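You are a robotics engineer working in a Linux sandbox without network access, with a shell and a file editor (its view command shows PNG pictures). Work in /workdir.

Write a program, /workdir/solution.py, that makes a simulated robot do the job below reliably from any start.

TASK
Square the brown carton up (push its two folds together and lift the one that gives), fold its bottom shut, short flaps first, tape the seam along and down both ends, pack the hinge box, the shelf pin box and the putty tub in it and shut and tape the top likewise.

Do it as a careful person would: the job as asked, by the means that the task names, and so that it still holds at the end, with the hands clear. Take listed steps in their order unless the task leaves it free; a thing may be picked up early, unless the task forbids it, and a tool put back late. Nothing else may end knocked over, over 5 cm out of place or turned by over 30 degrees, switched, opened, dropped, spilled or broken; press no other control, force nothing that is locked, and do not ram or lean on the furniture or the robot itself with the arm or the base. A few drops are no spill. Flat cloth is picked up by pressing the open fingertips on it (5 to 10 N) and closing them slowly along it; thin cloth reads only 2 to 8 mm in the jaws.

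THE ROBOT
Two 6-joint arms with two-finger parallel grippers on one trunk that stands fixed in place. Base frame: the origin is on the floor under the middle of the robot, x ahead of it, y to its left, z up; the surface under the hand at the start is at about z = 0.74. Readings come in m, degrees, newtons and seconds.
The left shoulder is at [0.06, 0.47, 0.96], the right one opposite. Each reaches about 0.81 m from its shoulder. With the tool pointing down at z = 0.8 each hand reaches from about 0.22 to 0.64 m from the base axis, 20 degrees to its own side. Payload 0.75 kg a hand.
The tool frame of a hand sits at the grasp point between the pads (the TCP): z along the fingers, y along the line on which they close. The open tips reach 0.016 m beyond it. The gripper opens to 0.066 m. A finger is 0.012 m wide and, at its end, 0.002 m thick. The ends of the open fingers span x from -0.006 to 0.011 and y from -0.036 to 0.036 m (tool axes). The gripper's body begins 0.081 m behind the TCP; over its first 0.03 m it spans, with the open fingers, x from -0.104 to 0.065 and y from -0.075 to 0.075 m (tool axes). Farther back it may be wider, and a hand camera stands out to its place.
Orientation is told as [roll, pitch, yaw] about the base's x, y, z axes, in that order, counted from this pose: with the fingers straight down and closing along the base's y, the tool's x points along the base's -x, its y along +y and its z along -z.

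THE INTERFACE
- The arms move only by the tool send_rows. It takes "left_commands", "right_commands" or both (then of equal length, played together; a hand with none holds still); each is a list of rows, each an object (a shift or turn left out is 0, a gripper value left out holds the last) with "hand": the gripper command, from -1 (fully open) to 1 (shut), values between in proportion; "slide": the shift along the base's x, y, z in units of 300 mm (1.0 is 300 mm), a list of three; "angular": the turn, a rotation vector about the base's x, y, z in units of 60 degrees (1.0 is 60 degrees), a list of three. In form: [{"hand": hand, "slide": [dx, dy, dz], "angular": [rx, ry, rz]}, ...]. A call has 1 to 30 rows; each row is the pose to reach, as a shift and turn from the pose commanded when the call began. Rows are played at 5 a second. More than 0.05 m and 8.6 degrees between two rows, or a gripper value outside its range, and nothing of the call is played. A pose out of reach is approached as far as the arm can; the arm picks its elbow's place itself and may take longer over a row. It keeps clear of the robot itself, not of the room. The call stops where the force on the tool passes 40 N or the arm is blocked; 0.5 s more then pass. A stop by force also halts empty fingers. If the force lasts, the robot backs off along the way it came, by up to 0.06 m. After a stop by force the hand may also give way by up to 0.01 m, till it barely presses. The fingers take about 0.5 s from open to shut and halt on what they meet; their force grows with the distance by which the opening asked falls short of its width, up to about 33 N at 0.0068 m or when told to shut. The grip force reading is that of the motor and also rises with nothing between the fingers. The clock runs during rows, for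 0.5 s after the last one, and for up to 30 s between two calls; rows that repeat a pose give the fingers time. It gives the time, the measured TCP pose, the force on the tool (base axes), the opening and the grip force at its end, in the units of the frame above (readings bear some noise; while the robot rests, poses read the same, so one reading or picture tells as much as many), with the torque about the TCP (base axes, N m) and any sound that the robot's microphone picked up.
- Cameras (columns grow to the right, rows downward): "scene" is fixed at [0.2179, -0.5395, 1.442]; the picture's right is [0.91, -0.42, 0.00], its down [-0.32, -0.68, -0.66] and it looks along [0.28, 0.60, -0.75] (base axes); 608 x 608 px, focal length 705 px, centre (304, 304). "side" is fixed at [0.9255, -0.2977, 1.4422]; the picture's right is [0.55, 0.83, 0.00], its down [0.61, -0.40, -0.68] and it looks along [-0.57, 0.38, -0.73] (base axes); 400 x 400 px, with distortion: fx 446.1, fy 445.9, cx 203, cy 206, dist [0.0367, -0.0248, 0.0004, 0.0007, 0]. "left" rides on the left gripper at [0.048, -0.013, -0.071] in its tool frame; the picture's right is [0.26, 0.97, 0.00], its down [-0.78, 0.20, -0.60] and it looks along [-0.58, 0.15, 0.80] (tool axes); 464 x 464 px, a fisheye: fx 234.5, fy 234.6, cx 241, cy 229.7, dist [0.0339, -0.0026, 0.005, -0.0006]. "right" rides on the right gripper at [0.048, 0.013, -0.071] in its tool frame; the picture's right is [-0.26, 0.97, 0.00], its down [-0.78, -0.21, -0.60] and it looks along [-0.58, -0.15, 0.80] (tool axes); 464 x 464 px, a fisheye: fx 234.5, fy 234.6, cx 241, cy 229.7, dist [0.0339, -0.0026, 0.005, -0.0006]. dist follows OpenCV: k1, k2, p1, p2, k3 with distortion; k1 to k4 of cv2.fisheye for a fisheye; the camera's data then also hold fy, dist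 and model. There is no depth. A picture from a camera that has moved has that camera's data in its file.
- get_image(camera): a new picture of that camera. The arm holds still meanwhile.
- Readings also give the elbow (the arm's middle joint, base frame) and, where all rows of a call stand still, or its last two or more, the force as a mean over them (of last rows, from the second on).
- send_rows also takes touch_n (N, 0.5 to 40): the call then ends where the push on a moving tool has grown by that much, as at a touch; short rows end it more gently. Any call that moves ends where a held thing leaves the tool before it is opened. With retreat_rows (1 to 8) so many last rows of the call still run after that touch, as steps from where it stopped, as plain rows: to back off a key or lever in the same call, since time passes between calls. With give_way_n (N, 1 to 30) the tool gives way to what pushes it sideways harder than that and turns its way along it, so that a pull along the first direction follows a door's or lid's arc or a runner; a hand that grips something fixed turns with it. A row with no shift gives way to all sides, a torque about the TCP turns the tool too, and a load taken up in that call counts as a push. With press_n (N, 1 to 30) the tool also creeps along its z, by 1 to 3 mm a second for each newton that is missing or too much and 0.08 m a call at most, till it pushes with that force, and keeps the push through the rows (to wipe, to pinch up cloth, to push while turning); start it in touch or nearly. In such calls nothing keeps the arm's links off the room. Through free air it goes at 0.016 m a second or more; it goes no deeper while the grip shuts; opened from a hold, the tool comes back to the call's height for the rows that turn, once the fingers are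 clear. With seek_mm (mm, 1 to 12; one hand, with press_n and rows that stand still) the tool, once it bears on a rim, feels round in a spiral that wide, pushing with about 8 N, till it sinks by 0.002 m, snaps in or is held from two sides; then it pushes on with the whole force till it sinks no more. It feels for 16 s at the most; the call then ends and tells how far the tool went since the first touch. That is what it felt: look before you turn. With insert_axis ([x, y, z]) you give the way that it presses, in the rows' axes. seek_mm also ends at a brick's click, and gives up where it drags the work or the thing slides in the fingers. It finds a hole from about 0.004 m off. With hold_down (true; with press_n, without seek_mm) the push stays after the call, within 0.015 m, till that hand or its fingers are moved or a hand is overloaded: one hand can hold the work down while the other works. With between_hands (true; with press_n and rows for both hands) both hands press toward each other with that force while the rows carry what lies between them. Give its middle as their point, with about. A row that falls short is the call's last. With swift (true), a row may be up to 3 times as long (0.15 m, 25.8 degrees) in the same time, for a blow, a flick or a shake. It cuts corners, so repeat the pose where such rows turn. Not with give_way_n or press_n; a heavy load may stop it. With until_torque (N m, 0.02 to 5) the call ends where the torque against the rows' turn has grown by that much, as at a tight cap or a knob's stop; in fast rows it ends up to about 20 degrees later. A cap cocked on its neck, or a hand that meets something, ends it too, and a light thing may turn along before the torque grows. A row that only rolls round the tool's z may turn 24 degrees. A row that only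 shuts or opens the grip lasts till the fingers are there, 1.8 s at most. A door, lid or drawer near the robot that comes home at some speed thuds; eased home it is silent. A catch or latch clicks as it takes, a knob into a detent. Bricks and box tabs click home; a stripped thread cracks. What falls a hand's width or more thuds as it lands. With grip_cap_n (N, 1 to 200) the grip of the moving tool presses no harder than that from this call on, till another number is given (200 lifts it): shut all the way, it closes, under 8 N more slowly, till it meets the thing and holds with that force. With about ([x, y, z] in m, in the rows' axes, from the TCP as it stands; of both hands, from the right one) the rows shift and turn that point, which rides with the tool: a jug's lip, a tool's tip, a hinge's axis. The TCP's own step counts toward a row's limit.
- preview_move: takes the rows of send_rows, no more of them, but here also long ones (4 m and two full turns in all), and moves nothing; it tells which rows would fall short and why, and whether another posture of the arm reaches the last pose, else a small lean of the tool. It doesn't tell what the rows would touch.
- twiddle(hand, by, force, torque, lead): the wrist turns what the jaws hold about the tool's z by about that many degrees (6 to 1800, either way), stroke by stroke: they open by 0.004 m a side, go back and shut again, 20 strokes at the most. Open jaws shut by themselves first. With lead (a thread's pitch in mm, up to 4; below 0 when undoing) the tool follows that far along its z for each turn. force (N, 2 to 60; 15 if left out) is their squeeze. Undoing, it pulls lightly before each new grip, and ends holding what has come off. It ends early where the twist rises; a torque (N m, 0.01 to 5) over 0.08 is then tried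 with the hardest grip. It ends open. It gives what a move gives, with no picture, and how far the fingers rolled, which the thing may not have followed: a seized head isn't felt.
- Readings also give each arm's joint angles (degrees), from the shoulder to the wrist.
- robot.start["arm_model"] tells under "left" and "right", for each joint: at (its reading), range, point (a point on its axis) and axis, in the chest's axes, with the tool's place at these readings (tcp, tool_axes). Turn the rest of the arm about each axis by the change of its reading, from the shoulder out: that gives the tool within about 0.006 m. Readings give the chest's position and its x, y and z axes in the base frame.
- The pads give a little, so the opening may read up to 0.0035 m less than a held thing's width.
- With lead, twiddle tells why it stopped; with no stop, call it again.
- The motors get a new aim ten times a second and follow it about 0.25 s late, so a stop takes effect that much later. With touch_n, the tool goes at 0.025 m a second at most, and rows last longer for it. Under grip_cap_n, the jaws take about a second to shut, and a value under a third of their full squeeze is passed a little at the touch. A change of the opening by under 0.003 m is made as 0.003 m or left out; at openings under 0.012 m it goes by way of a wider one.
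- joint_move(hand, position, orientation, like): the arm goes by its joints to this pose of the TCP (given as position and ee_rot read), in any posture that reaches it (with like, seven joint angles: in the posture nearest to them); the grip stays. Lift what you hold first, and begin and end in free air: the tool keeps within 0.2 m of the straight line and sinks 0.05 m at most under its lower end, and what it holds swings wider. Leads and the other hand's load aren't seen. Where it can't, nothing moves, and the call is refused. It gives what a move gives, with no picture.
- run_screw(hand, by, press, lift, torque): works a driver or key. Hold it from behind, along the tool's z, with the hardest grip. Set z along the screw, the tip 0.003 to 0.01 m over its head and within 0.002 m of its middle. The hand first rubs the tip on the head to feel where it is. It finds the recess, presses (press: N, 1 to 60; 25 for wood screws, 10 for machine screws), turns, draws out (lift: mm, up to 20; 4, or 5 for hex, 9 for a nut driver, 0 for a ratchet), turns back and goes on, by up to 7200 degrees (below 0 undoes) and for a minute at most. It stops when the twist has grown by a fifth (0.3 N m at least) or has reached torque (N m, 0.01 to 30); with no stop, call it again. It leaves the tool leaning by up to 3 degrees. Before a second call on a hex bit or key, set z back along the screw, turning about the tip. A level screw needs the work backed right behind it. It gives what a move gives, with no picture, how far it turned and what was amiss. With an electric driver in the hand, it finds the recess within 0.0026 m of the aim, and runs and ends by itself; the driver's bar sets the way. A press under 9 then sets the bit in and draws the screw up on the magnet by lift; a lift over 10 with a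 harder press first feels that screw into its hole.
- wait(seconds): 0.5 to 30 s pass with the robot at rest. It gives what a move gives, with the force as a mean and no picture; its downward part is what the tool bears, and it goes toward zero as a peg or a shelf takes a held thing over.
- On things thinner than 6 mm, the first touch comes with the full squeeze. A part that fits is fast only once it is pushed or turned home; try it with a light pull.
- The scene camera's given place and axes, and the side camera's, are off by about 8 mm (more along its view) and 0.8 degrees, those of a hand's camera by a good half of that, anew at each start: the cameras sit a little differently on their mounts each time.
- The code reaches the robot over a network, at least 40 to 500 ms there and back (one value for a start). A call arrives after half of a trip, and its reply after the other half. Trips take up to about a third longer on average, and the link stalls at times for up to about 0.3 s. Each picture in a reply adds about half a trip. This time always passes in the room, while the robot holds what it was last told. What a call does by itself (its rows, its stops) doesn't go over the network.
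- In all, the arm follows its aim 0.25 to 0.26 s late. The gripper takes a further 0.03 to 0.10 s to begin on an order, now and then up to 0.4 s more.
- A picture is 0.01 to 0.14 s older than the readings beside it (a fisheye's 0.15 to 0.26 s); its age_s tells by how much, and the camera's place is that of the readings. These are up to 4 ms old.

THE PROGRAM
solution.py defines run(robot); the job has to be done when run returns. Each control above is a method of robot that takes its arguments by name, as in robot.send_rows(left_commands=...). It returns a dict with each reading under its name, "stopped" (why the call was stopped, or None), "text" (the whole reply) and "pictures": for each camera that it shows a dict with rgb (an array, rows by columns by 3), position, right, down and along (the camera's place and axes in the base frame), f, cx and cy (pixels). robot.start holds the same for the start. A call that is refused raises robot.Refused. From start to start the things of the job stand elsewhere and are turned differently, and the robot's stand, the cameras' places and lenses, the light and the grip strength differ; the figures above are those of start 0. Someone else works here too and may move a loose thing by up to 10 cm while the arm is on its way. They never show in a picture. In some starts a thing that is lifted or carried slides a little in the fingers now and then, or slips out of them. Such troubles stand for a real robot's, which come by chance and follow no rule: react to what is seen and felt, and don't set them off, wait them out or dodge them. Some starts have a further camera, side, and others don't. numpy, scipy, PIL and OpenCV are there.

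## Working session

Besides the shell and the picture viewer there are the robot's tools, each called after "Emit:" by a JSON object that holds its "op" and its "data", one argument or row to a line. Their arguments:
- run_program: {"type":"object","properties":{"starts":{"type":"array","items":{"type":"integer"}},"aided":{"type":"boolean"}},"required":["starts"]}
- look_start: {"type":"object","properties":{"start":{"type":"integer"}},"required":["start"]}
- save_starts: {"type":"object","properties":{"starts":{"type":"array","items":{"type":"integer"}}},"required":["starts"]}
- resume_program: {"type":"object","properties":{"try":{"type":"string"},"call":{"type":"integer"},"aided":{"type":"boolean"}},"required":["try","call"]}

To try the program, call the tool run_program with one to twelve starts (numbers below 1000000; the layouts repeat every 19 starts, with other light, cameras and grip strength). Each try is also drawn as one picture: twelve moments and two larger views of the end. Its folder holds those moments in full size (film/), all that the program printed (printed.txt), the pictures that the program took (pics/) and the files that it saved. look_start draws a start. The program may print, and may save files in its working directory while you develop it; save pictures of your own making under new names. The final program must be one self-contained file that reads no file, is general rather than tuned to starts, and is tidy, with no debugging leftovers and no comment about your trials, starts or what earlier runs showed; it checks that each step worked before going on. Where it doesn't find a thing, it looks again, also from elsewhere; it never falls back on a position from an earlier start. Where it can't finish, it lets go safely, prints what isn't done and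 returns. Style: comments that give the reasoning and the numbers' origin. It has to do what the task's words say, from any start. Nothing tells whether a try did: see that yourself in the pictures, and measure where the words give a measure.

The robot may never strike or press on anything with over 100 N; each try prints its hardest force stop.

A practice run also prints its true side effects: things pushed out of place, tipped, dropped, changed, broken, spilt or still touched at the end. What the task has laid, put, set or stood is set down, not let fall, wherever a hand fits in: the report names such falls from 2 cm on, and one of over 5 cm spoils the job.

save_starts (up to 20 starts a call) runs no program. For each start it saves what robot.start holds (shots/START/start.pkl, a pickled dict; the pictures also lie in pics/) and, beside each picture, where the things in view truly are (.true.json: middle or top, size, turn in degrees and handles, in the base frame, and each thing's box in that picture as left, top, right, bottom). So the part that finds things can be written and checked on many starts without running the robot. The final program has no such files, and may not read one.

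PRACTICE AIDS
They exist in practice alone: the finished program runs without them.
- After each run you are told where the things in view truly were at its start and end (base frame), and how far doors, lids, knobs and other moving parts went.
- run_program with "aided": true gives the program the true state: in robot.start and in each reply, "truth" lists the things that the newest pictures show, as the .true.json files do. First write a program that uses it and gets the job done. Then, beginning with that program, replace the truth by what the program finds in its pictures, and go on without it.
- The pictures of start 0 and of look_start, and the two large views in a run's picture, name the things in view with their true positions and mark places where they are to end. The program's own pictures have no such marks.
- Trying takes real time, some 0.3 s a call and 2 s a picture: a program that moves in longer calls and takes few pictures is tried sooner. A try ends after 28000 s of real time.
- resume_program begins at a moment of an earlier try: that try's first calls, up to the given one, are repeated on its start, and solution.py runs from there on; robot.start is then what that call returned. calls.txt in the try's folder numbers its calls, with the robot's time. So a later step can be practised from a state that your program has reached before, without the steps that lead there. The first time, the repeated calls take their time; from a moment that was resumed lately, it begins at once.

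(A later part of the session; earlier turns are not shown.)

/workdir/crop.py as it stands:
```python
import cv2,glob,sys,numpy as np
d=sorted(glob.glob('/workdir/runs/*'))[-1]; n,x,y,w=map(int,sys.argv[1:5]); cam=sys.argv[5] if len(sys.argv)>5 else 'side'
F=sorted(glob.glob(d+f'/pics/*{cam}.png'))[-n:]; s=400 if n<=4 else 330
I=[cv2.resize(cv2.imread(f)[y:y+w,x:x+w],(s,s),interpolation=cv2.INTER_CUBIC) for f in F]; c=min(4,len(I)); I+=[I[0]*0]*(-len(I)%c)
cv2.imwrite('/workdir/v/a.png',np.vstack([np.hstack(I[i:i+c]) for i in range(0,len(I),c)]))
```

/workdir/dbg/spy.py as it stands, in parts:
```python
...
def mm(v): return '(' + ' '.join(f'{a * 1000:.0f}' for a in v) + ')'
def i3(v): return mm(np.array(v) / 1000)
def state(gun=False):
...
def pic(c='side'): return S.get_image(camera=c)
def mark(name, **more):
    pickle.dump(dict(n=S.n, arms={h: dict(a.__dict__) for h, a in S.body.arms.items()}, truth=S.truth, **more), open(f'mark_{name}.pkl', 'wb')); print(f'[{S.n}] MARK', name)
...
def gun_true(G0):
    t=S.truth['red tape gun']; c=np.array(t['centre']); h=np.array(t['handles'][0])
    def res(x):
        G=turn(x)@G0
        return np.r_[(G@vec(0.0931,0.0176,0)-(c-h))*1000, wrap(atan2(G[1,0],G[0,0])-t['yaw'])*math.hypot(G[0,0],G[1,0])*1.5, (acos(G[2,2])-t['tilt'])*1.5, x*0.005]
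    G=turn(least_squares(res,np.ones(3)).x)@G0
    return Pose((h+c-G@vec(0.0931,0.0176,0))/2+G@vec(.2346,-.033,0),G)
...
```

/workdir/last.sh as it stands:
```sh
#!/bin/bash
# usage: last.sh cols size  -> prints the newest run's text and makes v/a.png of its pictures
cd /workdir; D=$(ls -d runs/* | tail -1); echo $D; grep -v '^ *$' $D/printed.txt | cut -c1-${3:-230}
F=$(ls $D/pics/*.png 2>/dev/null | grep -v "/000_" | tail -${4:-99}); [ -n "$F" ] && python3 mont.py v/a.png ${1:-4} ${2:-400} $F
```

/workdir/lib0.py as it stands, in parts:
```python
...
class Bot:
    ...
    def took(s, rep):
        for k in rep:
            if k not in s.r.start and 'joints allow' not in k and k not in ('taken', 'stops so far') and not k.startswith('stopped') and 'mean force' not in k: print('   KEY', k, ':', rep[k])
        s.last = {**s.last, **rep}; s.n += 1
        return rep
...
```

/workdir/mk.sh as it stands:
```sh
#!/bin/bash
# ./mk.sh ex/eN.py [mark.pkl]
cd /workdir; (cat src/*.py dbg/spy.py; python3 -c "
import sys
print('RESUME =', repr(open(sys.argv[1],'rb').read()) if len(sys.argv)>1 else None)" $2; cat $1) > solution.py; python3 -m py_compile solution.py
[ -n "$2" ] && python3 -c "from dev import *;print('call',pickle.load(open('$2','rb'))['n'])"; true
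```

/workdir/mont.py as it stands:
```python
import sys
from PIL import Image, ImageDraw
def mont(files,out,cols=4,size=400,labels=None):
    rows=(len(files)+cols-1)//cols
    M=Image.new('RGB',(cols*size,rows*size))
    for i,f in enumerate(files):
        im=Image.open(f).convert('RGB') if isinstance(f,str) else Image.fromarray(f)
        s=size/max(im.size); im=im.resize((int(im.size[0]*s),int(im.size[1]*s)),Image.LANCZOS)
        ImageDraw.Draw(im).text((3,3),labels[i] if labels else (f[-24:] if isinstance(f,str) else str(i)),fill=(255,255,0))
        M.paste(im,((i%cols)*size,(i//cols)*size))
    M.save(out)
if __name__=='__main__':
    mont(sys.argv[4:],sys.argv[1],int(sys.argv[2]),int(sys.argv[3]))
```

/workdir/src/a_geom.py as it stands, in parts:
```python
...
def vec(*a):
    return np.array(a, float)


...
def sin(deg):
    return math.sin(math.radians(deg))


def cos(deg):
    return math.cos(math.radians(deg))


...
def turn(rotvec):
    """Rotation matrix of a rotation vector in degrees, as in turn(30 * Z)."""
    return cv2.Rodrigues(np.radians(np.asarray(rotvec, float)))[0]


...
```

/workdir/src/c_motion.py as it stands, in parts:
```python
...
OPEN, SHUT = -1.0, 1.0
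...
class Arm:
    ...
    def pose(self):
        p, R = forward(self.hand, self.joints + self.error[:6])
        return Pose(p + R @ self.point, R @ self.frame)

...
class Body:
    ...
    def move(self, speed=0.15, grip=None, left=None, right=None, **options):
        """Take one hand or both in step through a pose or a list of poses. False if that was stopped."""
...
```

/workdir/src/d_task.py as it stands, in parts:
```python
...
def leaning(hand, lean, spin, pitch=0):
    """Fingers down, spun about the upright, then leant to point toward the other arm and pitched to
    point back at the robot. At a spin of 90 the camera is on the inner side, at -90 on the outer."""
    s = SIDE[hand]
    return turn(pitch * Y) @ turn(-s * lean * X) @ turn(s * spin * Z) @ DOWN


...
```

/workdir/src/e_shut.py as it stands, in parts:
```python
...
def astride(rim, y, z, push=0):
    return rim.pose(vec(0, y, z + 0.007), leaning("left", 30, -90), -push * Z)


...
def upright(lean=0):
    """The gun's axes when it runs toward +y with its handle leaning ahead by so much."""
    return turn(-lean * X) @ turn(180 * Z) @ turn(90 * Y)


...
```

Emit:
{"op": "resume_program", "data": {
  "try": "032_start0",
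  "call": 155,
  "aided": true
}}

```text
start 0: the program ran to its end; ended at 524 s after 8 calls; force stops 0; side effects: return carton back bottom is still touched; return carton front bottom is still touched; carton tape gun is still touched; picture: runs/033_start0/film.png
truly, at the start (base frame, m): brown carton middle [0.38, -0.095, 0.742], turned 90.0 degrees; hinge box middle [0.45, 0.378, 0.77], turned -94.0 degrees; brown carton inside top [0.425, -0.095, 0.818], turned 90.0 degrees; shelf pin box middle [0.36, 0.38, 0.767], turned -86.0 degrees; putty tub middle [0.275, 0.381, 0.772], turned -91.0 degrees; brown carton front top flap middle [0.291, -0.095, 0.742], turned to 0.0 degrees (shut 90.0, open 0.0); brown carton back top flap middle [0.291, 0.055, 0.751], turned to 0.0 degrees (shut 90.0, open 0.0); brown carton left top flap middle [0.295, -0.13, 0.748], turned to 0.0 degrees (shut 90.0, open 0.0); brown carton back wall middle [0.38, 0.055, 0.751], turned to 178.0 degrees (shut 90.0, open 0.0); brown carton left wall middle [0.38, -0.13, 0.748], turned to 2.0 degrees (shut 90.0, open 0.0); returns board middle [0.365, 0.379, 0.746], turned -91.0 degrees; brown carton right top flap middle [0.295, 0.09, 0.744], turned to -0.0 degrees (shut 90.0, open 0.0); brown carton left bottom flap middle [0.465, -0.13, 0.748], turned to 0.0 degrees (shut 90.0, open 0.0); brown carton front bottom flap middle [0.469, -0.095, 0.742], turned to 0.0 degrees (shut 90.0, open 0.0); brown carton back bottom flap middle [0.469, 0.055, 0.751], turned to 0.0 degrees (shut 90.0, open 0.0); red tape gun middle [0.384, -0.331, 0.769], turned 11.0 degrees
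truly, at the end (base frame, m): brown carton middle [0.418, 0.021, 0.866], turned 131.0 degrees; hinge box middle [0.45, 0.378, 0.77], turned -94.0 degrees; brown carton inside top [0.36, -0.03, 0.911], turned 131.0 degrees; shelf pin box middle [0.36, 0.38, 0.767], turned -86.0 degrees; putty tub middle [0.275, 0.381, 0.772], turned -91.0 degrees; brown carton front bottom flap middle [0.389, -0.004, 0.917], turned to 90.6 degrees (shut 90.0, open 0.0); brown carton back bottom flap middle [0.328, -0.052, 0.917], turned to 90.5 degrees (shut 90.0, open 0.0); brown carton right bottom flap middle [0.31, 0.027, 0.909], turned to 96.0 degrees (shut 90.0, open 0.0); red tape gun middle [0.497, -0.188, 1.085], turned -9.0 degrees; brown carton left bottom flap middle [0.408, -0.083, 0.909], turned to 96.3 degrees (shut 90.0, open 0.0); brown carton back wall middle [0.3, -0.077, 0.866], turned to 91.6 degrees (shut 90.0, open 0.0); brown carton right wall middle [0.286, 0.057, 0.866], turned to 88.4 degrees (shut 90.0, open 0.0); brown carton left wall middle [0.432, -0.113, 0.866], turned to 88.4 degrees (shut 90.0, open 0.0); brown carton front top flap middle [0.418, 0.02, 0.778], turned to 1.1 degrees (shut 90.0, open 0.0); brown carton back top flap middle [0.3, -0.076, 0.778], turned to 1.5 degrees (shut 90.0, open 0.0); brown carton left top flap middle [0.432, -0.113, 0.782], turned to -0.0 degrees (shut 90.0, open 0.0)
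truly, parts that move: brown carton front top flap turns from 90 (shut) to 0 (open) degrees: 0 at the start, -1.4 to 1.3 on the way, 1.1 at the end; brown carton back top flap turns from 90 (shut) to 0 (open) degrees: 0 at the start, 0 to 4.3 on the way, 1.5 at the end; brown carton left top flap turns from 90 (shut) to 0 (open) degrees: 0 at the start, 0 to 0 on the way, -0 at the end; brown carton back wall turns from 90 (shut) to 0 (open) degrees: 178 at the start, 91.5 to 178 on the way, 91.6 at the end; brown carton left wall turns from 90 (shut) to 0 (open) degrees: 2 at the start, 2 to 88.5 on the way, 88.4 at the end; brown carton right top flap turns from 90 (shut) to 0 (open) degrees: -0 at the start, -0 to -0 on the way, 0 at the end; brown carton left bottom flap turns from 90 (shut) to 0 (open) degrees: 0 at the start, 0 to 96.5 on the way, 96.3 at the end; brown carton front bottom flap turns from 90 (shut) to 0 (open) degrees: 0 at the start, 0 to 90.6 on the way, 90.6 at the end
```

```bash
cd /workdir && ./last.sh 3 500 200 3; python3 crop.py 3 50 110 200
```

```text
runs/033_start0
[157] (0, 8) roller (443 -121 862) e (2 2 -2) slip (4 -1 -1) (1 0 1) F (-1 -7 -2) w 0.0218  W=88 carton(418 21 866) y131.0 t90
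[158] KEY heard : rip
[158] up roller (447 -118 887) e (6 6 -2) slip (9 1 -1) (4 1 1) F (4 -2 -8) w 0.0218  
[159] off roller (463 -142 903) e (6 0 -6) slip (8 0 -2) (2 1 1) F (2 1 -10) w 0.0218  
[161] away roller (470 -147 942) e (7 2 -7) slip (9 2 -2) (4 1 1) F (2 3 -8) w 0.0218  
```

View /workdir/v/a.png

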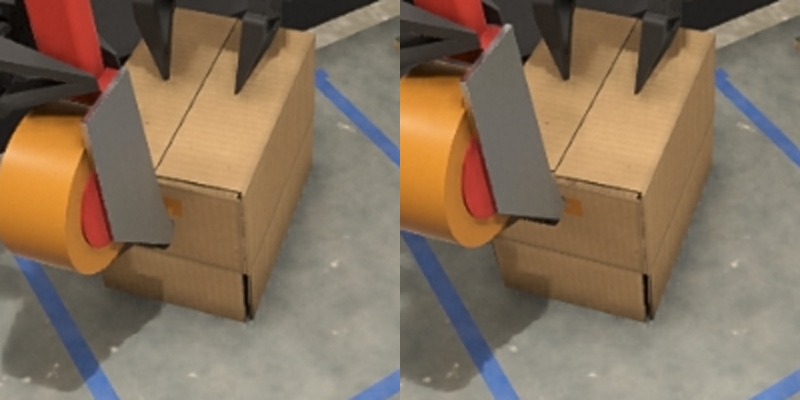

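```bash
cd /workdir; cat > ex/f10.py <<'EOF'
def main(b):
    rim=M['rim']
    def P(y,z,fy=0,fz=0,lean=0): return rim.pose(vec(0,y,z),upright(lean),vec(0,fy,3-fz))
    def g(tag):
        t=gun_true(b.right.pose.R); print(f'[{S.n}]',tag,mm(rim.R.T@(t.p-rim.middle)),'slip',mm(rim.R.T@(t.p-b.right.pose.p)),'F',i3(rim.R.T@b.right.force),S.heard,'' if state()==S.__dict__.get('was') else state()); S.was=state(); S.heard=[]
    b.move(right=[P(-.135,-.065),P(-.126,-.065),P(-.126,-.065,8)],speed=.03); g('press')
    for z in (-.04,-.015,0): b.move(right=P(-.126,z,8,-2),speed=.03); g(z)
    for a in (30,60,90): b.move(right=P(-.112-.013*cos(a),.013*sin(a),8*cos(a)+2*sin(a),8*sin(a)-3*cos(a)),speed=.03); g(a)
    for y in (-.08,-.05): b.move(right=P(y,.012,1,8),speed=.03); g(y)
    pic(); mark('half',rim=rim)
    b.move(left=astride(rim,.085,0,12),right=P(.035,.012,1,8),speed=.03); g('both')
    side=lambda z,f=0: rim.pose(vec(.062,.04,z+.005),turn(-50*Z)@leaning('left',45,0),-f*Z)
    b.move(left=[astride(rim,.1,.03),side(.03)],grip=SHUT); b.move(left=side(0,15),speed=.04); g('side')
    for y in (.07,.105): b.move(right=P(y,.012,1,8,(y-.035)*400),speed=.03); g(y)
    pic(); mark('edge',rim=rim)
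    for a in (60,30,0): b.move(right=P(.112+.013*cos(a),.012*sin(a),-8*cos(a)+2*sin(a),8*sin(a)+cos(a),48-a/5),speed=.03); g(a)
    for z in (-.025,-.05): b.move(right=P(.126,z,-8,1,48),speed=.03); g(z)
    pic(); mark('end',rim=rim)
    b.move(right=[P(.15,-.05,0,0,48)],speed=.03); g('off'); b.move(right=[P(.15,.08,0,0,20)],speed=.05); g('up'); pic()
EOF
sed -i "s/k not in ('taken', 'stops so far')/k not in ('taken', 'stops so far', 'heard')/" dbg/spy.py; ./mk.sh ex/f10.py runs/032_start0/mark_ready.pkl
```

```text
call 155
```

Emit:
{"op": "resume_program", "data": {
  "try": "032_start0",
  "call": 155,
  "aided": true
}}

```text
start 0: the program ran to its end; ended at 558 s after 25 calls; force stops 0; side effects: return carton back bottom is still touched; carton tape gun is still touched; return carton front bottom is still touched; picture: runs/034_start0/film.png
truly, at the start (base frame, m): brown carton middle [0.38, -0.095, 0.742], turned 90.0 degrees; hinge box middle [0.45, 0.378, 0.77], turned -94.0 degrees; brown carton inside top [0.425, -0.095, 0.818], turned 90.0 degrees; shelf pin box middle [0.36, 0.38, 0.767], turned -86.0 degrees; putty tub middle [0.275, 0.381, 0.772], turned -91.0 degrees; brown carton front top flap middle [0.291, -0.095, 0.742], turned to 0.0 degrees (shut 90.0, open 0.0); brown carton back top flap middle [0.291, 0.055, 0.751], turned to 0.0 degrees (shut 90.0, open 0.0); brown carton left top flap middle [0.295, -0.13, 0.748], turned to 0.0 degrees (shut 90.0, open 0.0); brown carton back wall middle [0.38, 0.055, 0.751], turned to 178.0 degrees (shut 90.0, open 0.0); brown carton left wall middle [0.38, -0.13, 0.748], turned to 2.0 degrees (shut 90.0, open 0.0); returns board middle [0.365, 0.379, 0.746],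 turned -91.0 degrees; brown carton right top flap middle [0.295, 0.09, 0.744], turned to -0.0 degrees (shut 90.0, open 0.0); brown carton left bottom flap middle [0.465, -0.13, 0.748], turned to 0.0 degrees (shut 90.0, open 0.0); brown carton front bottom flap middle [0.469, -0.095, 0.742], turned to 0.0 degrees (shut 90.0, open 0.0); brown carton back bottom flap middle [0.469, 0.055, 0.751], turned to 0.0 degrees (shut 90.0, open 0.0); red tape gun middle [0.384, -0.331, 0.769], turned 11.0 degrees
truly, at the end (base frame, m): brown carton middle [0.329, 0.203, 0.866], turned 162.0 degrees; hinge box middle [0.45, 0.378, 0.77], turned -94.0 degrees; brown carton inside top [0.305, 0.13, 0.911], turned 162.0 degrees; shelf pin box middle [0.36, 0.38, 0.767], turned -86.0 degrees; putty tub middle [0.275, 0.381, 0.772], turned -91.0 degrees; brown carton left bottom flap middle [0.377, 0.104, 0.909], turned to 96.2 degrees (shut 90.0, open 0.0); brown carton left wall middle [0.414, 0.094, 0.866], turned to 92.3 degrees (shut 90.0, open 0.0); red tape gun middle [0.264, 0.091, 1.13], turned -46.0 degrees; brown carton back bottom flap middle [0.298, 0.091, 0.922], turned to 82.1 degrees (shut 90.0, open 0.0); brown carton back wall middle [0.286, 0.055, 0.866], turned to 87.7 degrees (shut 90.0, open 0.0); brown carton front bottom flap middle [0.318, 0.171, 0.935], turned to 62.0 degrees (shut 90.0, open 0.0); brown carton left top flap middle [0.414, 0.094, 0.782], turned to -0.0 degrees (shut 90.0, open 0.0); brown carton right bottom flap middle [0.238, 0.154, 0.909], turned to 95.9 degrees (shut 90.0, open 0.0); brown carton back top flap middle [0.286, 0.055, 0.778], turned to -1.3 degrees (shut 90.0, open 0.0); brown carton front top flap middle [0.329, 0.202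, 0.778], turned to 1.5 degrees (shut 90.0, open 0.0); brown carton right wall middle [0.202, 0.164, 0.866], turned to 92.3 degrees (shut 90.0, open 0.0)
truly, parts that move: brown carton front top flap turns from 90 (shut) to 0 (open) degrees: 0 at the start, 0 to 10 on the way, 1.5 at the end; brown carton back top flap turns from 90 (shut) to 0 (open) degrees: 0 at the start, -7.1 to 1.5 on the way, -1.3 at the end; brown carton left top flap turns from 90 (shut) to 0 (open) degrees: 0 at the start, 0 to 0 on the way, -0 at the end; brown carton back wall turns from 90 (shut) to 0 (open) degrees: 178 at the start, 87.7 to 178 on the way, 87.7 at the end; brown carton left wall turns from 90 (shut) to 0 (open) degrees: 2 at the start, 2 to 92.3 on the way, 92.3 at the end; brown carton right top flap turns from 90 (shut) to 0 (open) degrees: -0 at the start, -0 to -0 on the way, -0 at the end; brown carton left bottom flap turns from 90 (shut) to 0 (open) degrees: 0 at the start, 0 to 96.3 on the way, 96.2 at the end; brown carton front bottom flap turns from 90 (shut) to 0 (open) degrees: 0 at the start, 0 to 90.6 on the way, 62 at the end
```

```bash
cd /workdir && ./last.sh 3 500 200 3; python3 crop.py 4 80 70 220
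```

```text
runs/034_start0
[156] press (2 -125 -69) slip (3 -2 -1) F (-1 -4 -0) [] W=88 carton(418 21 866) y131.0 t90
[157] -0.04 (6 -124 -45) slip (6 -3 -1) F (1 -4 -10) [] 
[158] -0.015 (6 -125 -21) slip (5 -4 -1) F (2 -5 -9) [] 
[159] 0 (5 -126 -6) slip (6 -6 -2) F (2 -4 -10) [] 
[160] 30 (7 -127 -5) slip (10 -8 -2) F (3 -4 -8) ['rip'] 
[161] 60 (5 -125 -6) slip (11 -6 -2) F (1 -4 -8) [] 
[162] 90 (6 -126 -8) slip (15 -8 -3) F (3 -3 -7) [] 
[163] -0.08 (8 -127 -7) slip (17 -15 -3) F (-5 -6 -3) [] 
[164] -0.05 (8 -125 -9) slip (14 -36 -4) F (-5 -8 -3) [] 
[165] MARK half
[166] both (27 -40 -8) slip (30 -39 -4) F (-5 -8 -3) [] BB=89 FB=89 W=87 carton(365 95 866) y136.0 t90
[168] side (110 21 15) slip (115 -16 17) F (-1 -2 -3) [] FB=73 BT=-2 FT=6 W=91 carton(329 194 866) y161.0 t90
[169] 0.07 (102 21 10) slip (100 -20 11) F (-8 -11 0) [] FB=73 BT=-5 FT=8 W=91 carton(330 196 866) y161.0 t90
[170] 0.105 (72 -21 29) slip (57 -49 17) F (-7 -17 2) ['snap'] FB=73 BT=-6 FT=10 W=91 carton(331 199 866) y161.0 t90
[171] MARK edge
[172] 60 (53 -40 53) slip (31 -62 36) F (-7 -20 5) [] FB=73 BT=-7 W=91 carton(331 200 865) y161.0 t90
[173] STOP stopped in row 1 (right hand): the arm was blocked; the commanded pose is now the measured one
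[173] 30 (56 -38 50) slip (34 -57 30) F (-2 -1 2) [] FB=73 BT=-5 W=91 carton(331 200 865) y161.0 t90
[174] 0 (16 80 9) slip (3 -15 -8) F (-6 -4 1) [] BB=87 FB=64 BT=-2 W=92 carton(330 204 866) y162.0 t90
[175] -0.025 (23 62 9) slip (11 -27 4) F (-1 0 7) [] BB=86 FB=64 BT=-2 W=92 carton(329 204 866) y162.0 t90
[176] -0.05 (30 46 8) slip (20 -37 19) F (0 1 7) [] BB=85 FB=63 BT=-2 W=92 carton(329 204 866) y162.0 t90
[177] MARK end
[178] off (9 90 10) slip (5 -46 30) F (-5 -8 4) [] BB=84 FB=63 BT=-2 FT=2 W=92 carton(329 204 866) y162.0 t90
[179] up (14 158 61) slip (11 -5 -18) F (1 3 -7) [] BB=82 FB=62 W=92 carton(329 203 866) y162.0 t90
```

View /workdir/v/a.png

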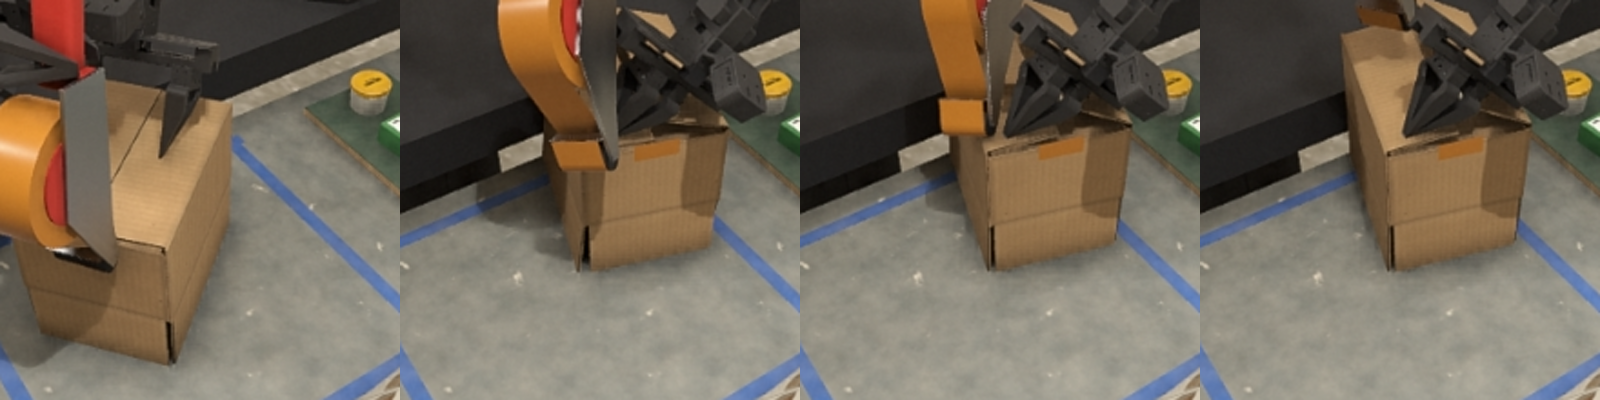

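```bash
cd /workdir; ls; ls src ex dbg runs
```

```text
__pycache__
camu.py
crop.py
dbg
dev.py
ex
kin.py
last.sh
lg.py
lib0.py
mk.sh
mont.py
pics
runs
shots
solution.py
src
start0
t1.py
t2.py
t3.py
t4.py
t5.py
t6.py
t7.py
t8.py
t9.py
tr.py
v
dbg:
spy.py

ex:
e1.py
e2.py
e3.py
e4.py
e5.py
e6.py
e7.py
f1.py
f10.py
f2.py
f3.py
f4.py
f5.py
f6.py
f7.py
f8.py
f9.py
g.py

runs:
002_start0
003_start0
004_start0
005_start0
006_start0
007_start0
008_start0
009_start0
010_start0
011_start0
011_start1
011_start9
012_start0
013_start0
014_start0
015_start0
016_start0
017_start0
018_start0
019_start0
020_start0
021_start0
022_start0
023_start0
024_start0
025_start0
026_start0
027_start0
028_start0
029_start0
030_start0
031_start0
032_start0
033_start0
034_start0

src:
a_geom.py
b_vision.py
c_motion.py
d_task.py
e_shut.py
```

```bash
cd /workdir; cat src/a_geom.py src/c_motion.py
```

```text
import math
from collections import namedtuple

import cv2
import numpy as np
from scipy.optimize import least_squares
from scipy.spatial.transform import Rotation, Slerp

# ---------------------------------------------------------------- geometry
HANDS = ("left", "right")
SIDE = {"left": 1, "right": -1}          # sign of y on each arm's own side
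X, Y, Z = np.eye(3)
DOWN = np.diag([-1.0, 1.0, -1.0])        # tool axes at roll = pitch = yaw = 0
TABLE = 0.74
TIP = 0.016                              # the fingertips reach this far beyond the TCP


def vec(*a):
    return np.array(a, float)


def unit(v):
    return np.asarray(v, float) / np.linalg.norm(v, axis=-1, keepdims=True)


def sin(deg):
    return math.sin(math.radians(deg))


def cos(deg):
    return math.cos(math.radians(deg))


def atan2(y, x):
    return math.degrees(math.atan2(y, x))


def acos(c):
    return math.degrees(math.acos(max(-1.0, min(1.0, c))))


def wrap(deg, period=360):
    return (deg + period / 2) % period - period / 2


def turn(rotvec):
    """Rotation matrix of a rotation vector in degrees, as in turn(30 * Z)."""
    return cv2.Rodrigues(np.radians(np.asarray(rotvec, float)))[0]


def turn_of(R):
    return Rotation.from_matrix(R).as_rotvec(degrees=True)


def axes(z, y):
    """Tool axes with the fingers along z, closing as nearly along y as they can."""
    z = unit(z)
    y = unit(y - z * (z @ y))
    return np.stack([np.cross(y, z), y, z], 1)


# ---------------------------------------------------------------- arm kinematics
# Link lengths and ranges are those of robot.start["arm_model"]; the left arm mirrors the right.
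SHOULDER = vec(0.06, -0.47, 0.96)
UPPER_ARM, FOREARM, WRIST_TO_TCP, ELBOW_KINK = 0.3059, 0.300, 0.1997, 11.31
JOINT_MIN = vec(-175, -104, 2, -175, -105, -175)
JOINT_MAX = vec(175, 70, 178, 175, 126, 175)


def mirror(hand, p, R):
    M = np.diag([1.0, -SIDE[hand], 1.0])
    return M @ p, M @ R @ M


def forward(hand, q):
    """TCP position and tool axes at six joint angles."""
    plane = turn(q[0] * Z)
    upper = plane @ turn((q[1] + ELBOW_KINK - 90) * Y)
    fore = plane @ turn((q[1] + q[2] - 90) * Y)
    G = fore @ turn(q[3] * X) @ turn(q[4] * Y) @ turn(q[5] * X)
    p = SHOULDER + UPPER_ARM * upper[:, 0] + FOREARM * fore[:, 0] + WRIST_TO_TCP * G[:, 0]
    return mirror(hand, p, np.stack([-G[:, 2], G[:, 1], G[:, 0]], 1))


def inverse(hand, p, R, near):
    """Joint angles (elbow up) for a TCP pose; of the two wrist postures the one closer to near."""
    p, R = mirror(hand, p, R)
    d = p - WRIST_TO_TCP * R[:, 2] - SHOULDER
    span, rise = np.linalg.norm(d), atan2(d[2], math.hypot(d[0], d[1]))
    upper = rise + acos((UPPER_ARM**2 + span**2 - FOREARM**2) / (2 * UPPER_ARM * span))
    fore = rise - acos((FOREARM**2 + span**2 - UPPER_ARM**2) / (2 * FOREARM * span))
    arm = [atan2(d[1], d[0]), 90 - upper - ELBOW_KINK, upper + ELBOW_KINK - fore]
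    F = turn(arm[0] * Z) @ turn(-fore * Y)
    z = F.T @ R[:, 2]
    roll, bend = atan2(z[1], -z[2]), acos(z[0])
    y = (F @ turn(roll * X) @ turn(bend * Y)).T @ R[:, 1]
    spin = atan2(y[2], y[1])
    both = vec(*arm, roll, bend, spin), vec(*arm, wrap(roll + 180), -bend, wrap(spin + 180))
    return min(both, key=lambda q: np.abs(q - near).sum())


def jacobian(hand, q):
    """Shift (m) and turn (radians) of the TCP per degree of each joint, 6 x 6."""
    p, R = forward(hand, q)
    columns = []
    for step in 0.01 * np.eye(6):
        p1, R1 = forward(hand, q + step)
        W = R1 @ R.T
        columns.append(np.r_[p1 - p, W[2, 1], W[0, 2], W[1, 0]] / 0.01)
    return np.stack(columns, 1)


# ---------------------------------------------------------------- moving
# Degrees by which each joint's command has to differ from its goal: the sag under the arm's
# own weight, and the lead that it takes to overcome the joint's friction.
SAG = vec(0, -0.9, -0.4, 0, 0, 0)
FRICTION = vec(0.13, 0.6, 0.45, 0.22, 0.24, 0.18)
GIVE = vec(0.72, 0.17, 0.22, 0.9, 0.45, 0.9)     # degrees that each joint yields per N m
OPEN, SHUT = -1.0, 1.0

# Fingertip position and tool axes as they truly are, and the force that the tips are to exert there.
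Pose = namedtuple("Pose", "p R push", defaults=[np.zeros(3)])


class Unfinished(Exception):
    """A step could not be done."""


class Arm:
    """Turns true poses into commands, and readings into true poses."""

    def __init__(self, hand):
        self.hand = hand
        self.error = np.zeros(12)
        self.trim = np.zeros(6)           # what settling has added; it fades as the arm moves on
        self.lead = np.zeros(6)           # -1 to 1: the way that each joint last moved
        self.point, self.frame = TIP * Z, np.eye(3)      # what poses refer to, in the tool frame

    def read(self, reply):
        R = Rotation.from_euler("xyz", reply[self.hand + "_ee_rot"], degrees=True).as_matrix() @ DOWN
        self.reading = vec(*reply[self.hand + "_position"]), R
        self.joints = inverse(self.hand, *self.reading, np.delete(reply[self.hand + "_joint angles"], 2))
        self.force = vec(*reply[self.hand + "_wrist_force"])
        self.width = reply[self.hand + "_width"]

    @property
    def pose(self):
        p, R = forward(self.hand, self.joints + self.error[:6])
        return Pose(p + R @ self.point, R @ self.frame)

    def steer(self, thing=None):
        """From now on poses are those of a held thing that is at this pose now, or of the bare tips."""
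        p, R = forward(self.hand, self.joints + self.error[:6])
        self.point, self.frame = (R.T @ (thing.p - p), R.T @ thing.R) if thing else (TIP * Z, np.eye(3))
        p, R = forward(self.hand, self.goal + self.error[:6])
        self.aim = Pose(p + R @ self.point, R @ self.frame, self.aim.push)

    def hold_here(self):
        """After a stop the robot counts its rows from the measured pose."""
        self.sent, self.aim, self.goal = self.reading, self.pose, self.joints

    def joints_for(self, pose):
        R = pose.R @ self.frame.T
        return inverse(self.hand, pose.p - R @ self.point, R, self.goal) - self.error[:6]

    def command_for(self, pose):
        goal = self.joints_for(pose)
        self.lead = np.clip(self.lead + (goal - self.goal) / 0.15, -1, 1)
        self.trim = self.trim * math.exp(-np.abs(goal - self.goal).max() / 25)
        self.aim, self.goal = pose, goal
        command = goal + SAG + self.trim + self.lead * FRICTION
        if pose.push.any():
            wrench = np.r_[pose.push, np.cross(pose.R @ self.frame.T @ self.point, pose.push)]
            command = command + GIVE * np.degrees(wrench @ jacobian(self.hand, goal))
        return forward(self.hand, command)

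    def rows_for(self, poses, grip):
        p0, R0 = self.sent
        rows = []
        for pose in poses:
            p, R = self.sent = self.command_for(pose)
            rows.append({"slide": ((p - p0) / 0.3).tolist(), "angular": (turn_of(R @ R0.T) / 60).tolist()})
            if grip is not None:
                rows[-1]["hand"] = float(grip)
        return rows

    def correct(self):
        miss = self.goal - self.joints
        self.lead = np.where(np.abs(miss) > 0.15, np.sign(miss), self.lead)
        self.trim = np.clip(self.trim + 0.6 * miss, -1.5, 1.5)


def between(a, b, count):
    share = np.arange(1, count + 1) / count
    turns = Slerp([0, 1], Rotation.from_matrix([a.R, b.R]))(share).as_matrix()
    return [Pose(a.p + s * (b.p - a.p), R, a.push + s * (b.push - a.push)) for s, R in zip(share, turns)]


class Body:
    def __init__(self, robot):
        self.robot = robot
        self.arms = {hand: Arm(hand) for hand in HANDS}
        self.left, self.right = self.arms.values()
        self.read(robot.start)
        for arm in self.arms.values():
            arm.hold_here()

    def read(self, reply):
        for arm in self.arms.values():
            arm.read(reply)
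        return reply

    def jump(self, hand, pose, wrist=None):
        """Go by the joints. Unlike rows this names an absolute pose, so the command is known afterwards."""
        arm = self.arms[hand]
        if wrist:
            arm.goal = np.r_[arm.goal[:3], wrist]
        p, R = arm.sent = arm.command_for(pose)
        rpy = Rotation.from_matrix(R @ DOWN).as_euler("xyz", degrees=True)
        like = np.insert(arm.goal, 2, 0).tolist()
        if self.read(self.robot.joint_move(hand=hand, position=p.tolist(), orientation=rpy.tolist(), like=like))["stopped"]:
            arm.hold_here()

    def move(self, speed=0.15, grip=None, left=None, right=None, **options):
        """Take one hand or both in step through a pose or a list of poses. False if that was stopped."""
        ways = {hand: [self.arms[hand].aim] + (way if isinstance(way, list) else [way])
                for hand, way in zip(HANDS, (left, right)) if way is not None}
        poses = {hand: [] for hand in ways}
        for leg in zip(*(zip(way, way[1:]) for way in ways.values())):
            # Five rows a second; 5 degrees a row leaves room for the lead under the limit of 8.6.
            count = max(max(np.linalg.norm(b.p - a.p) * 5 / speed, np.linalg.norm(turn_of(b.R @ a.R.T)) / 5)
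                        for a, b in leg)
            for hand, (a, b) in zip(ways, leg):
                poses[hand] += between(a, b, max(1, math.ceil(count - 1e-6)))
        for first in range(0, max(map(len, poses.values())), 30):
            rows = {hand + "_commands": self.arms[hand].rows_for(poses[hand][first:first + 30], grip) for hand in ways}
            if self.read(self.robot.send_rows(**rows, **options))["stopped"]:
                for arm in self.arms.values():
                    arm.hold_here()
                return False
        return True

    def settle(self, *hands, within=0.0015):
        """In free air: take out what the soft joints still miss their aim by."""
        for _ in range(4):
            off = [arm for arm in map(self.arms.get, hands) if np.linalg.norm(arm.pose.p - arm.aim.p) > within]
            if not off:
                return
            for arm in off:
                arm.correct()
            self.move(**{arm.hand: arm.aim for arm in off})

    def grip(self, hand, value, **options):
        self.move(grip=value, **{hand: self.arms[hand].aim}, **options)

    def look(self, hand):
        arm = self.arms[hand]
        return View(hand, self.robot.get_image(camera=hand)["pictures"][hand], arm.joints, arm.error)
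```

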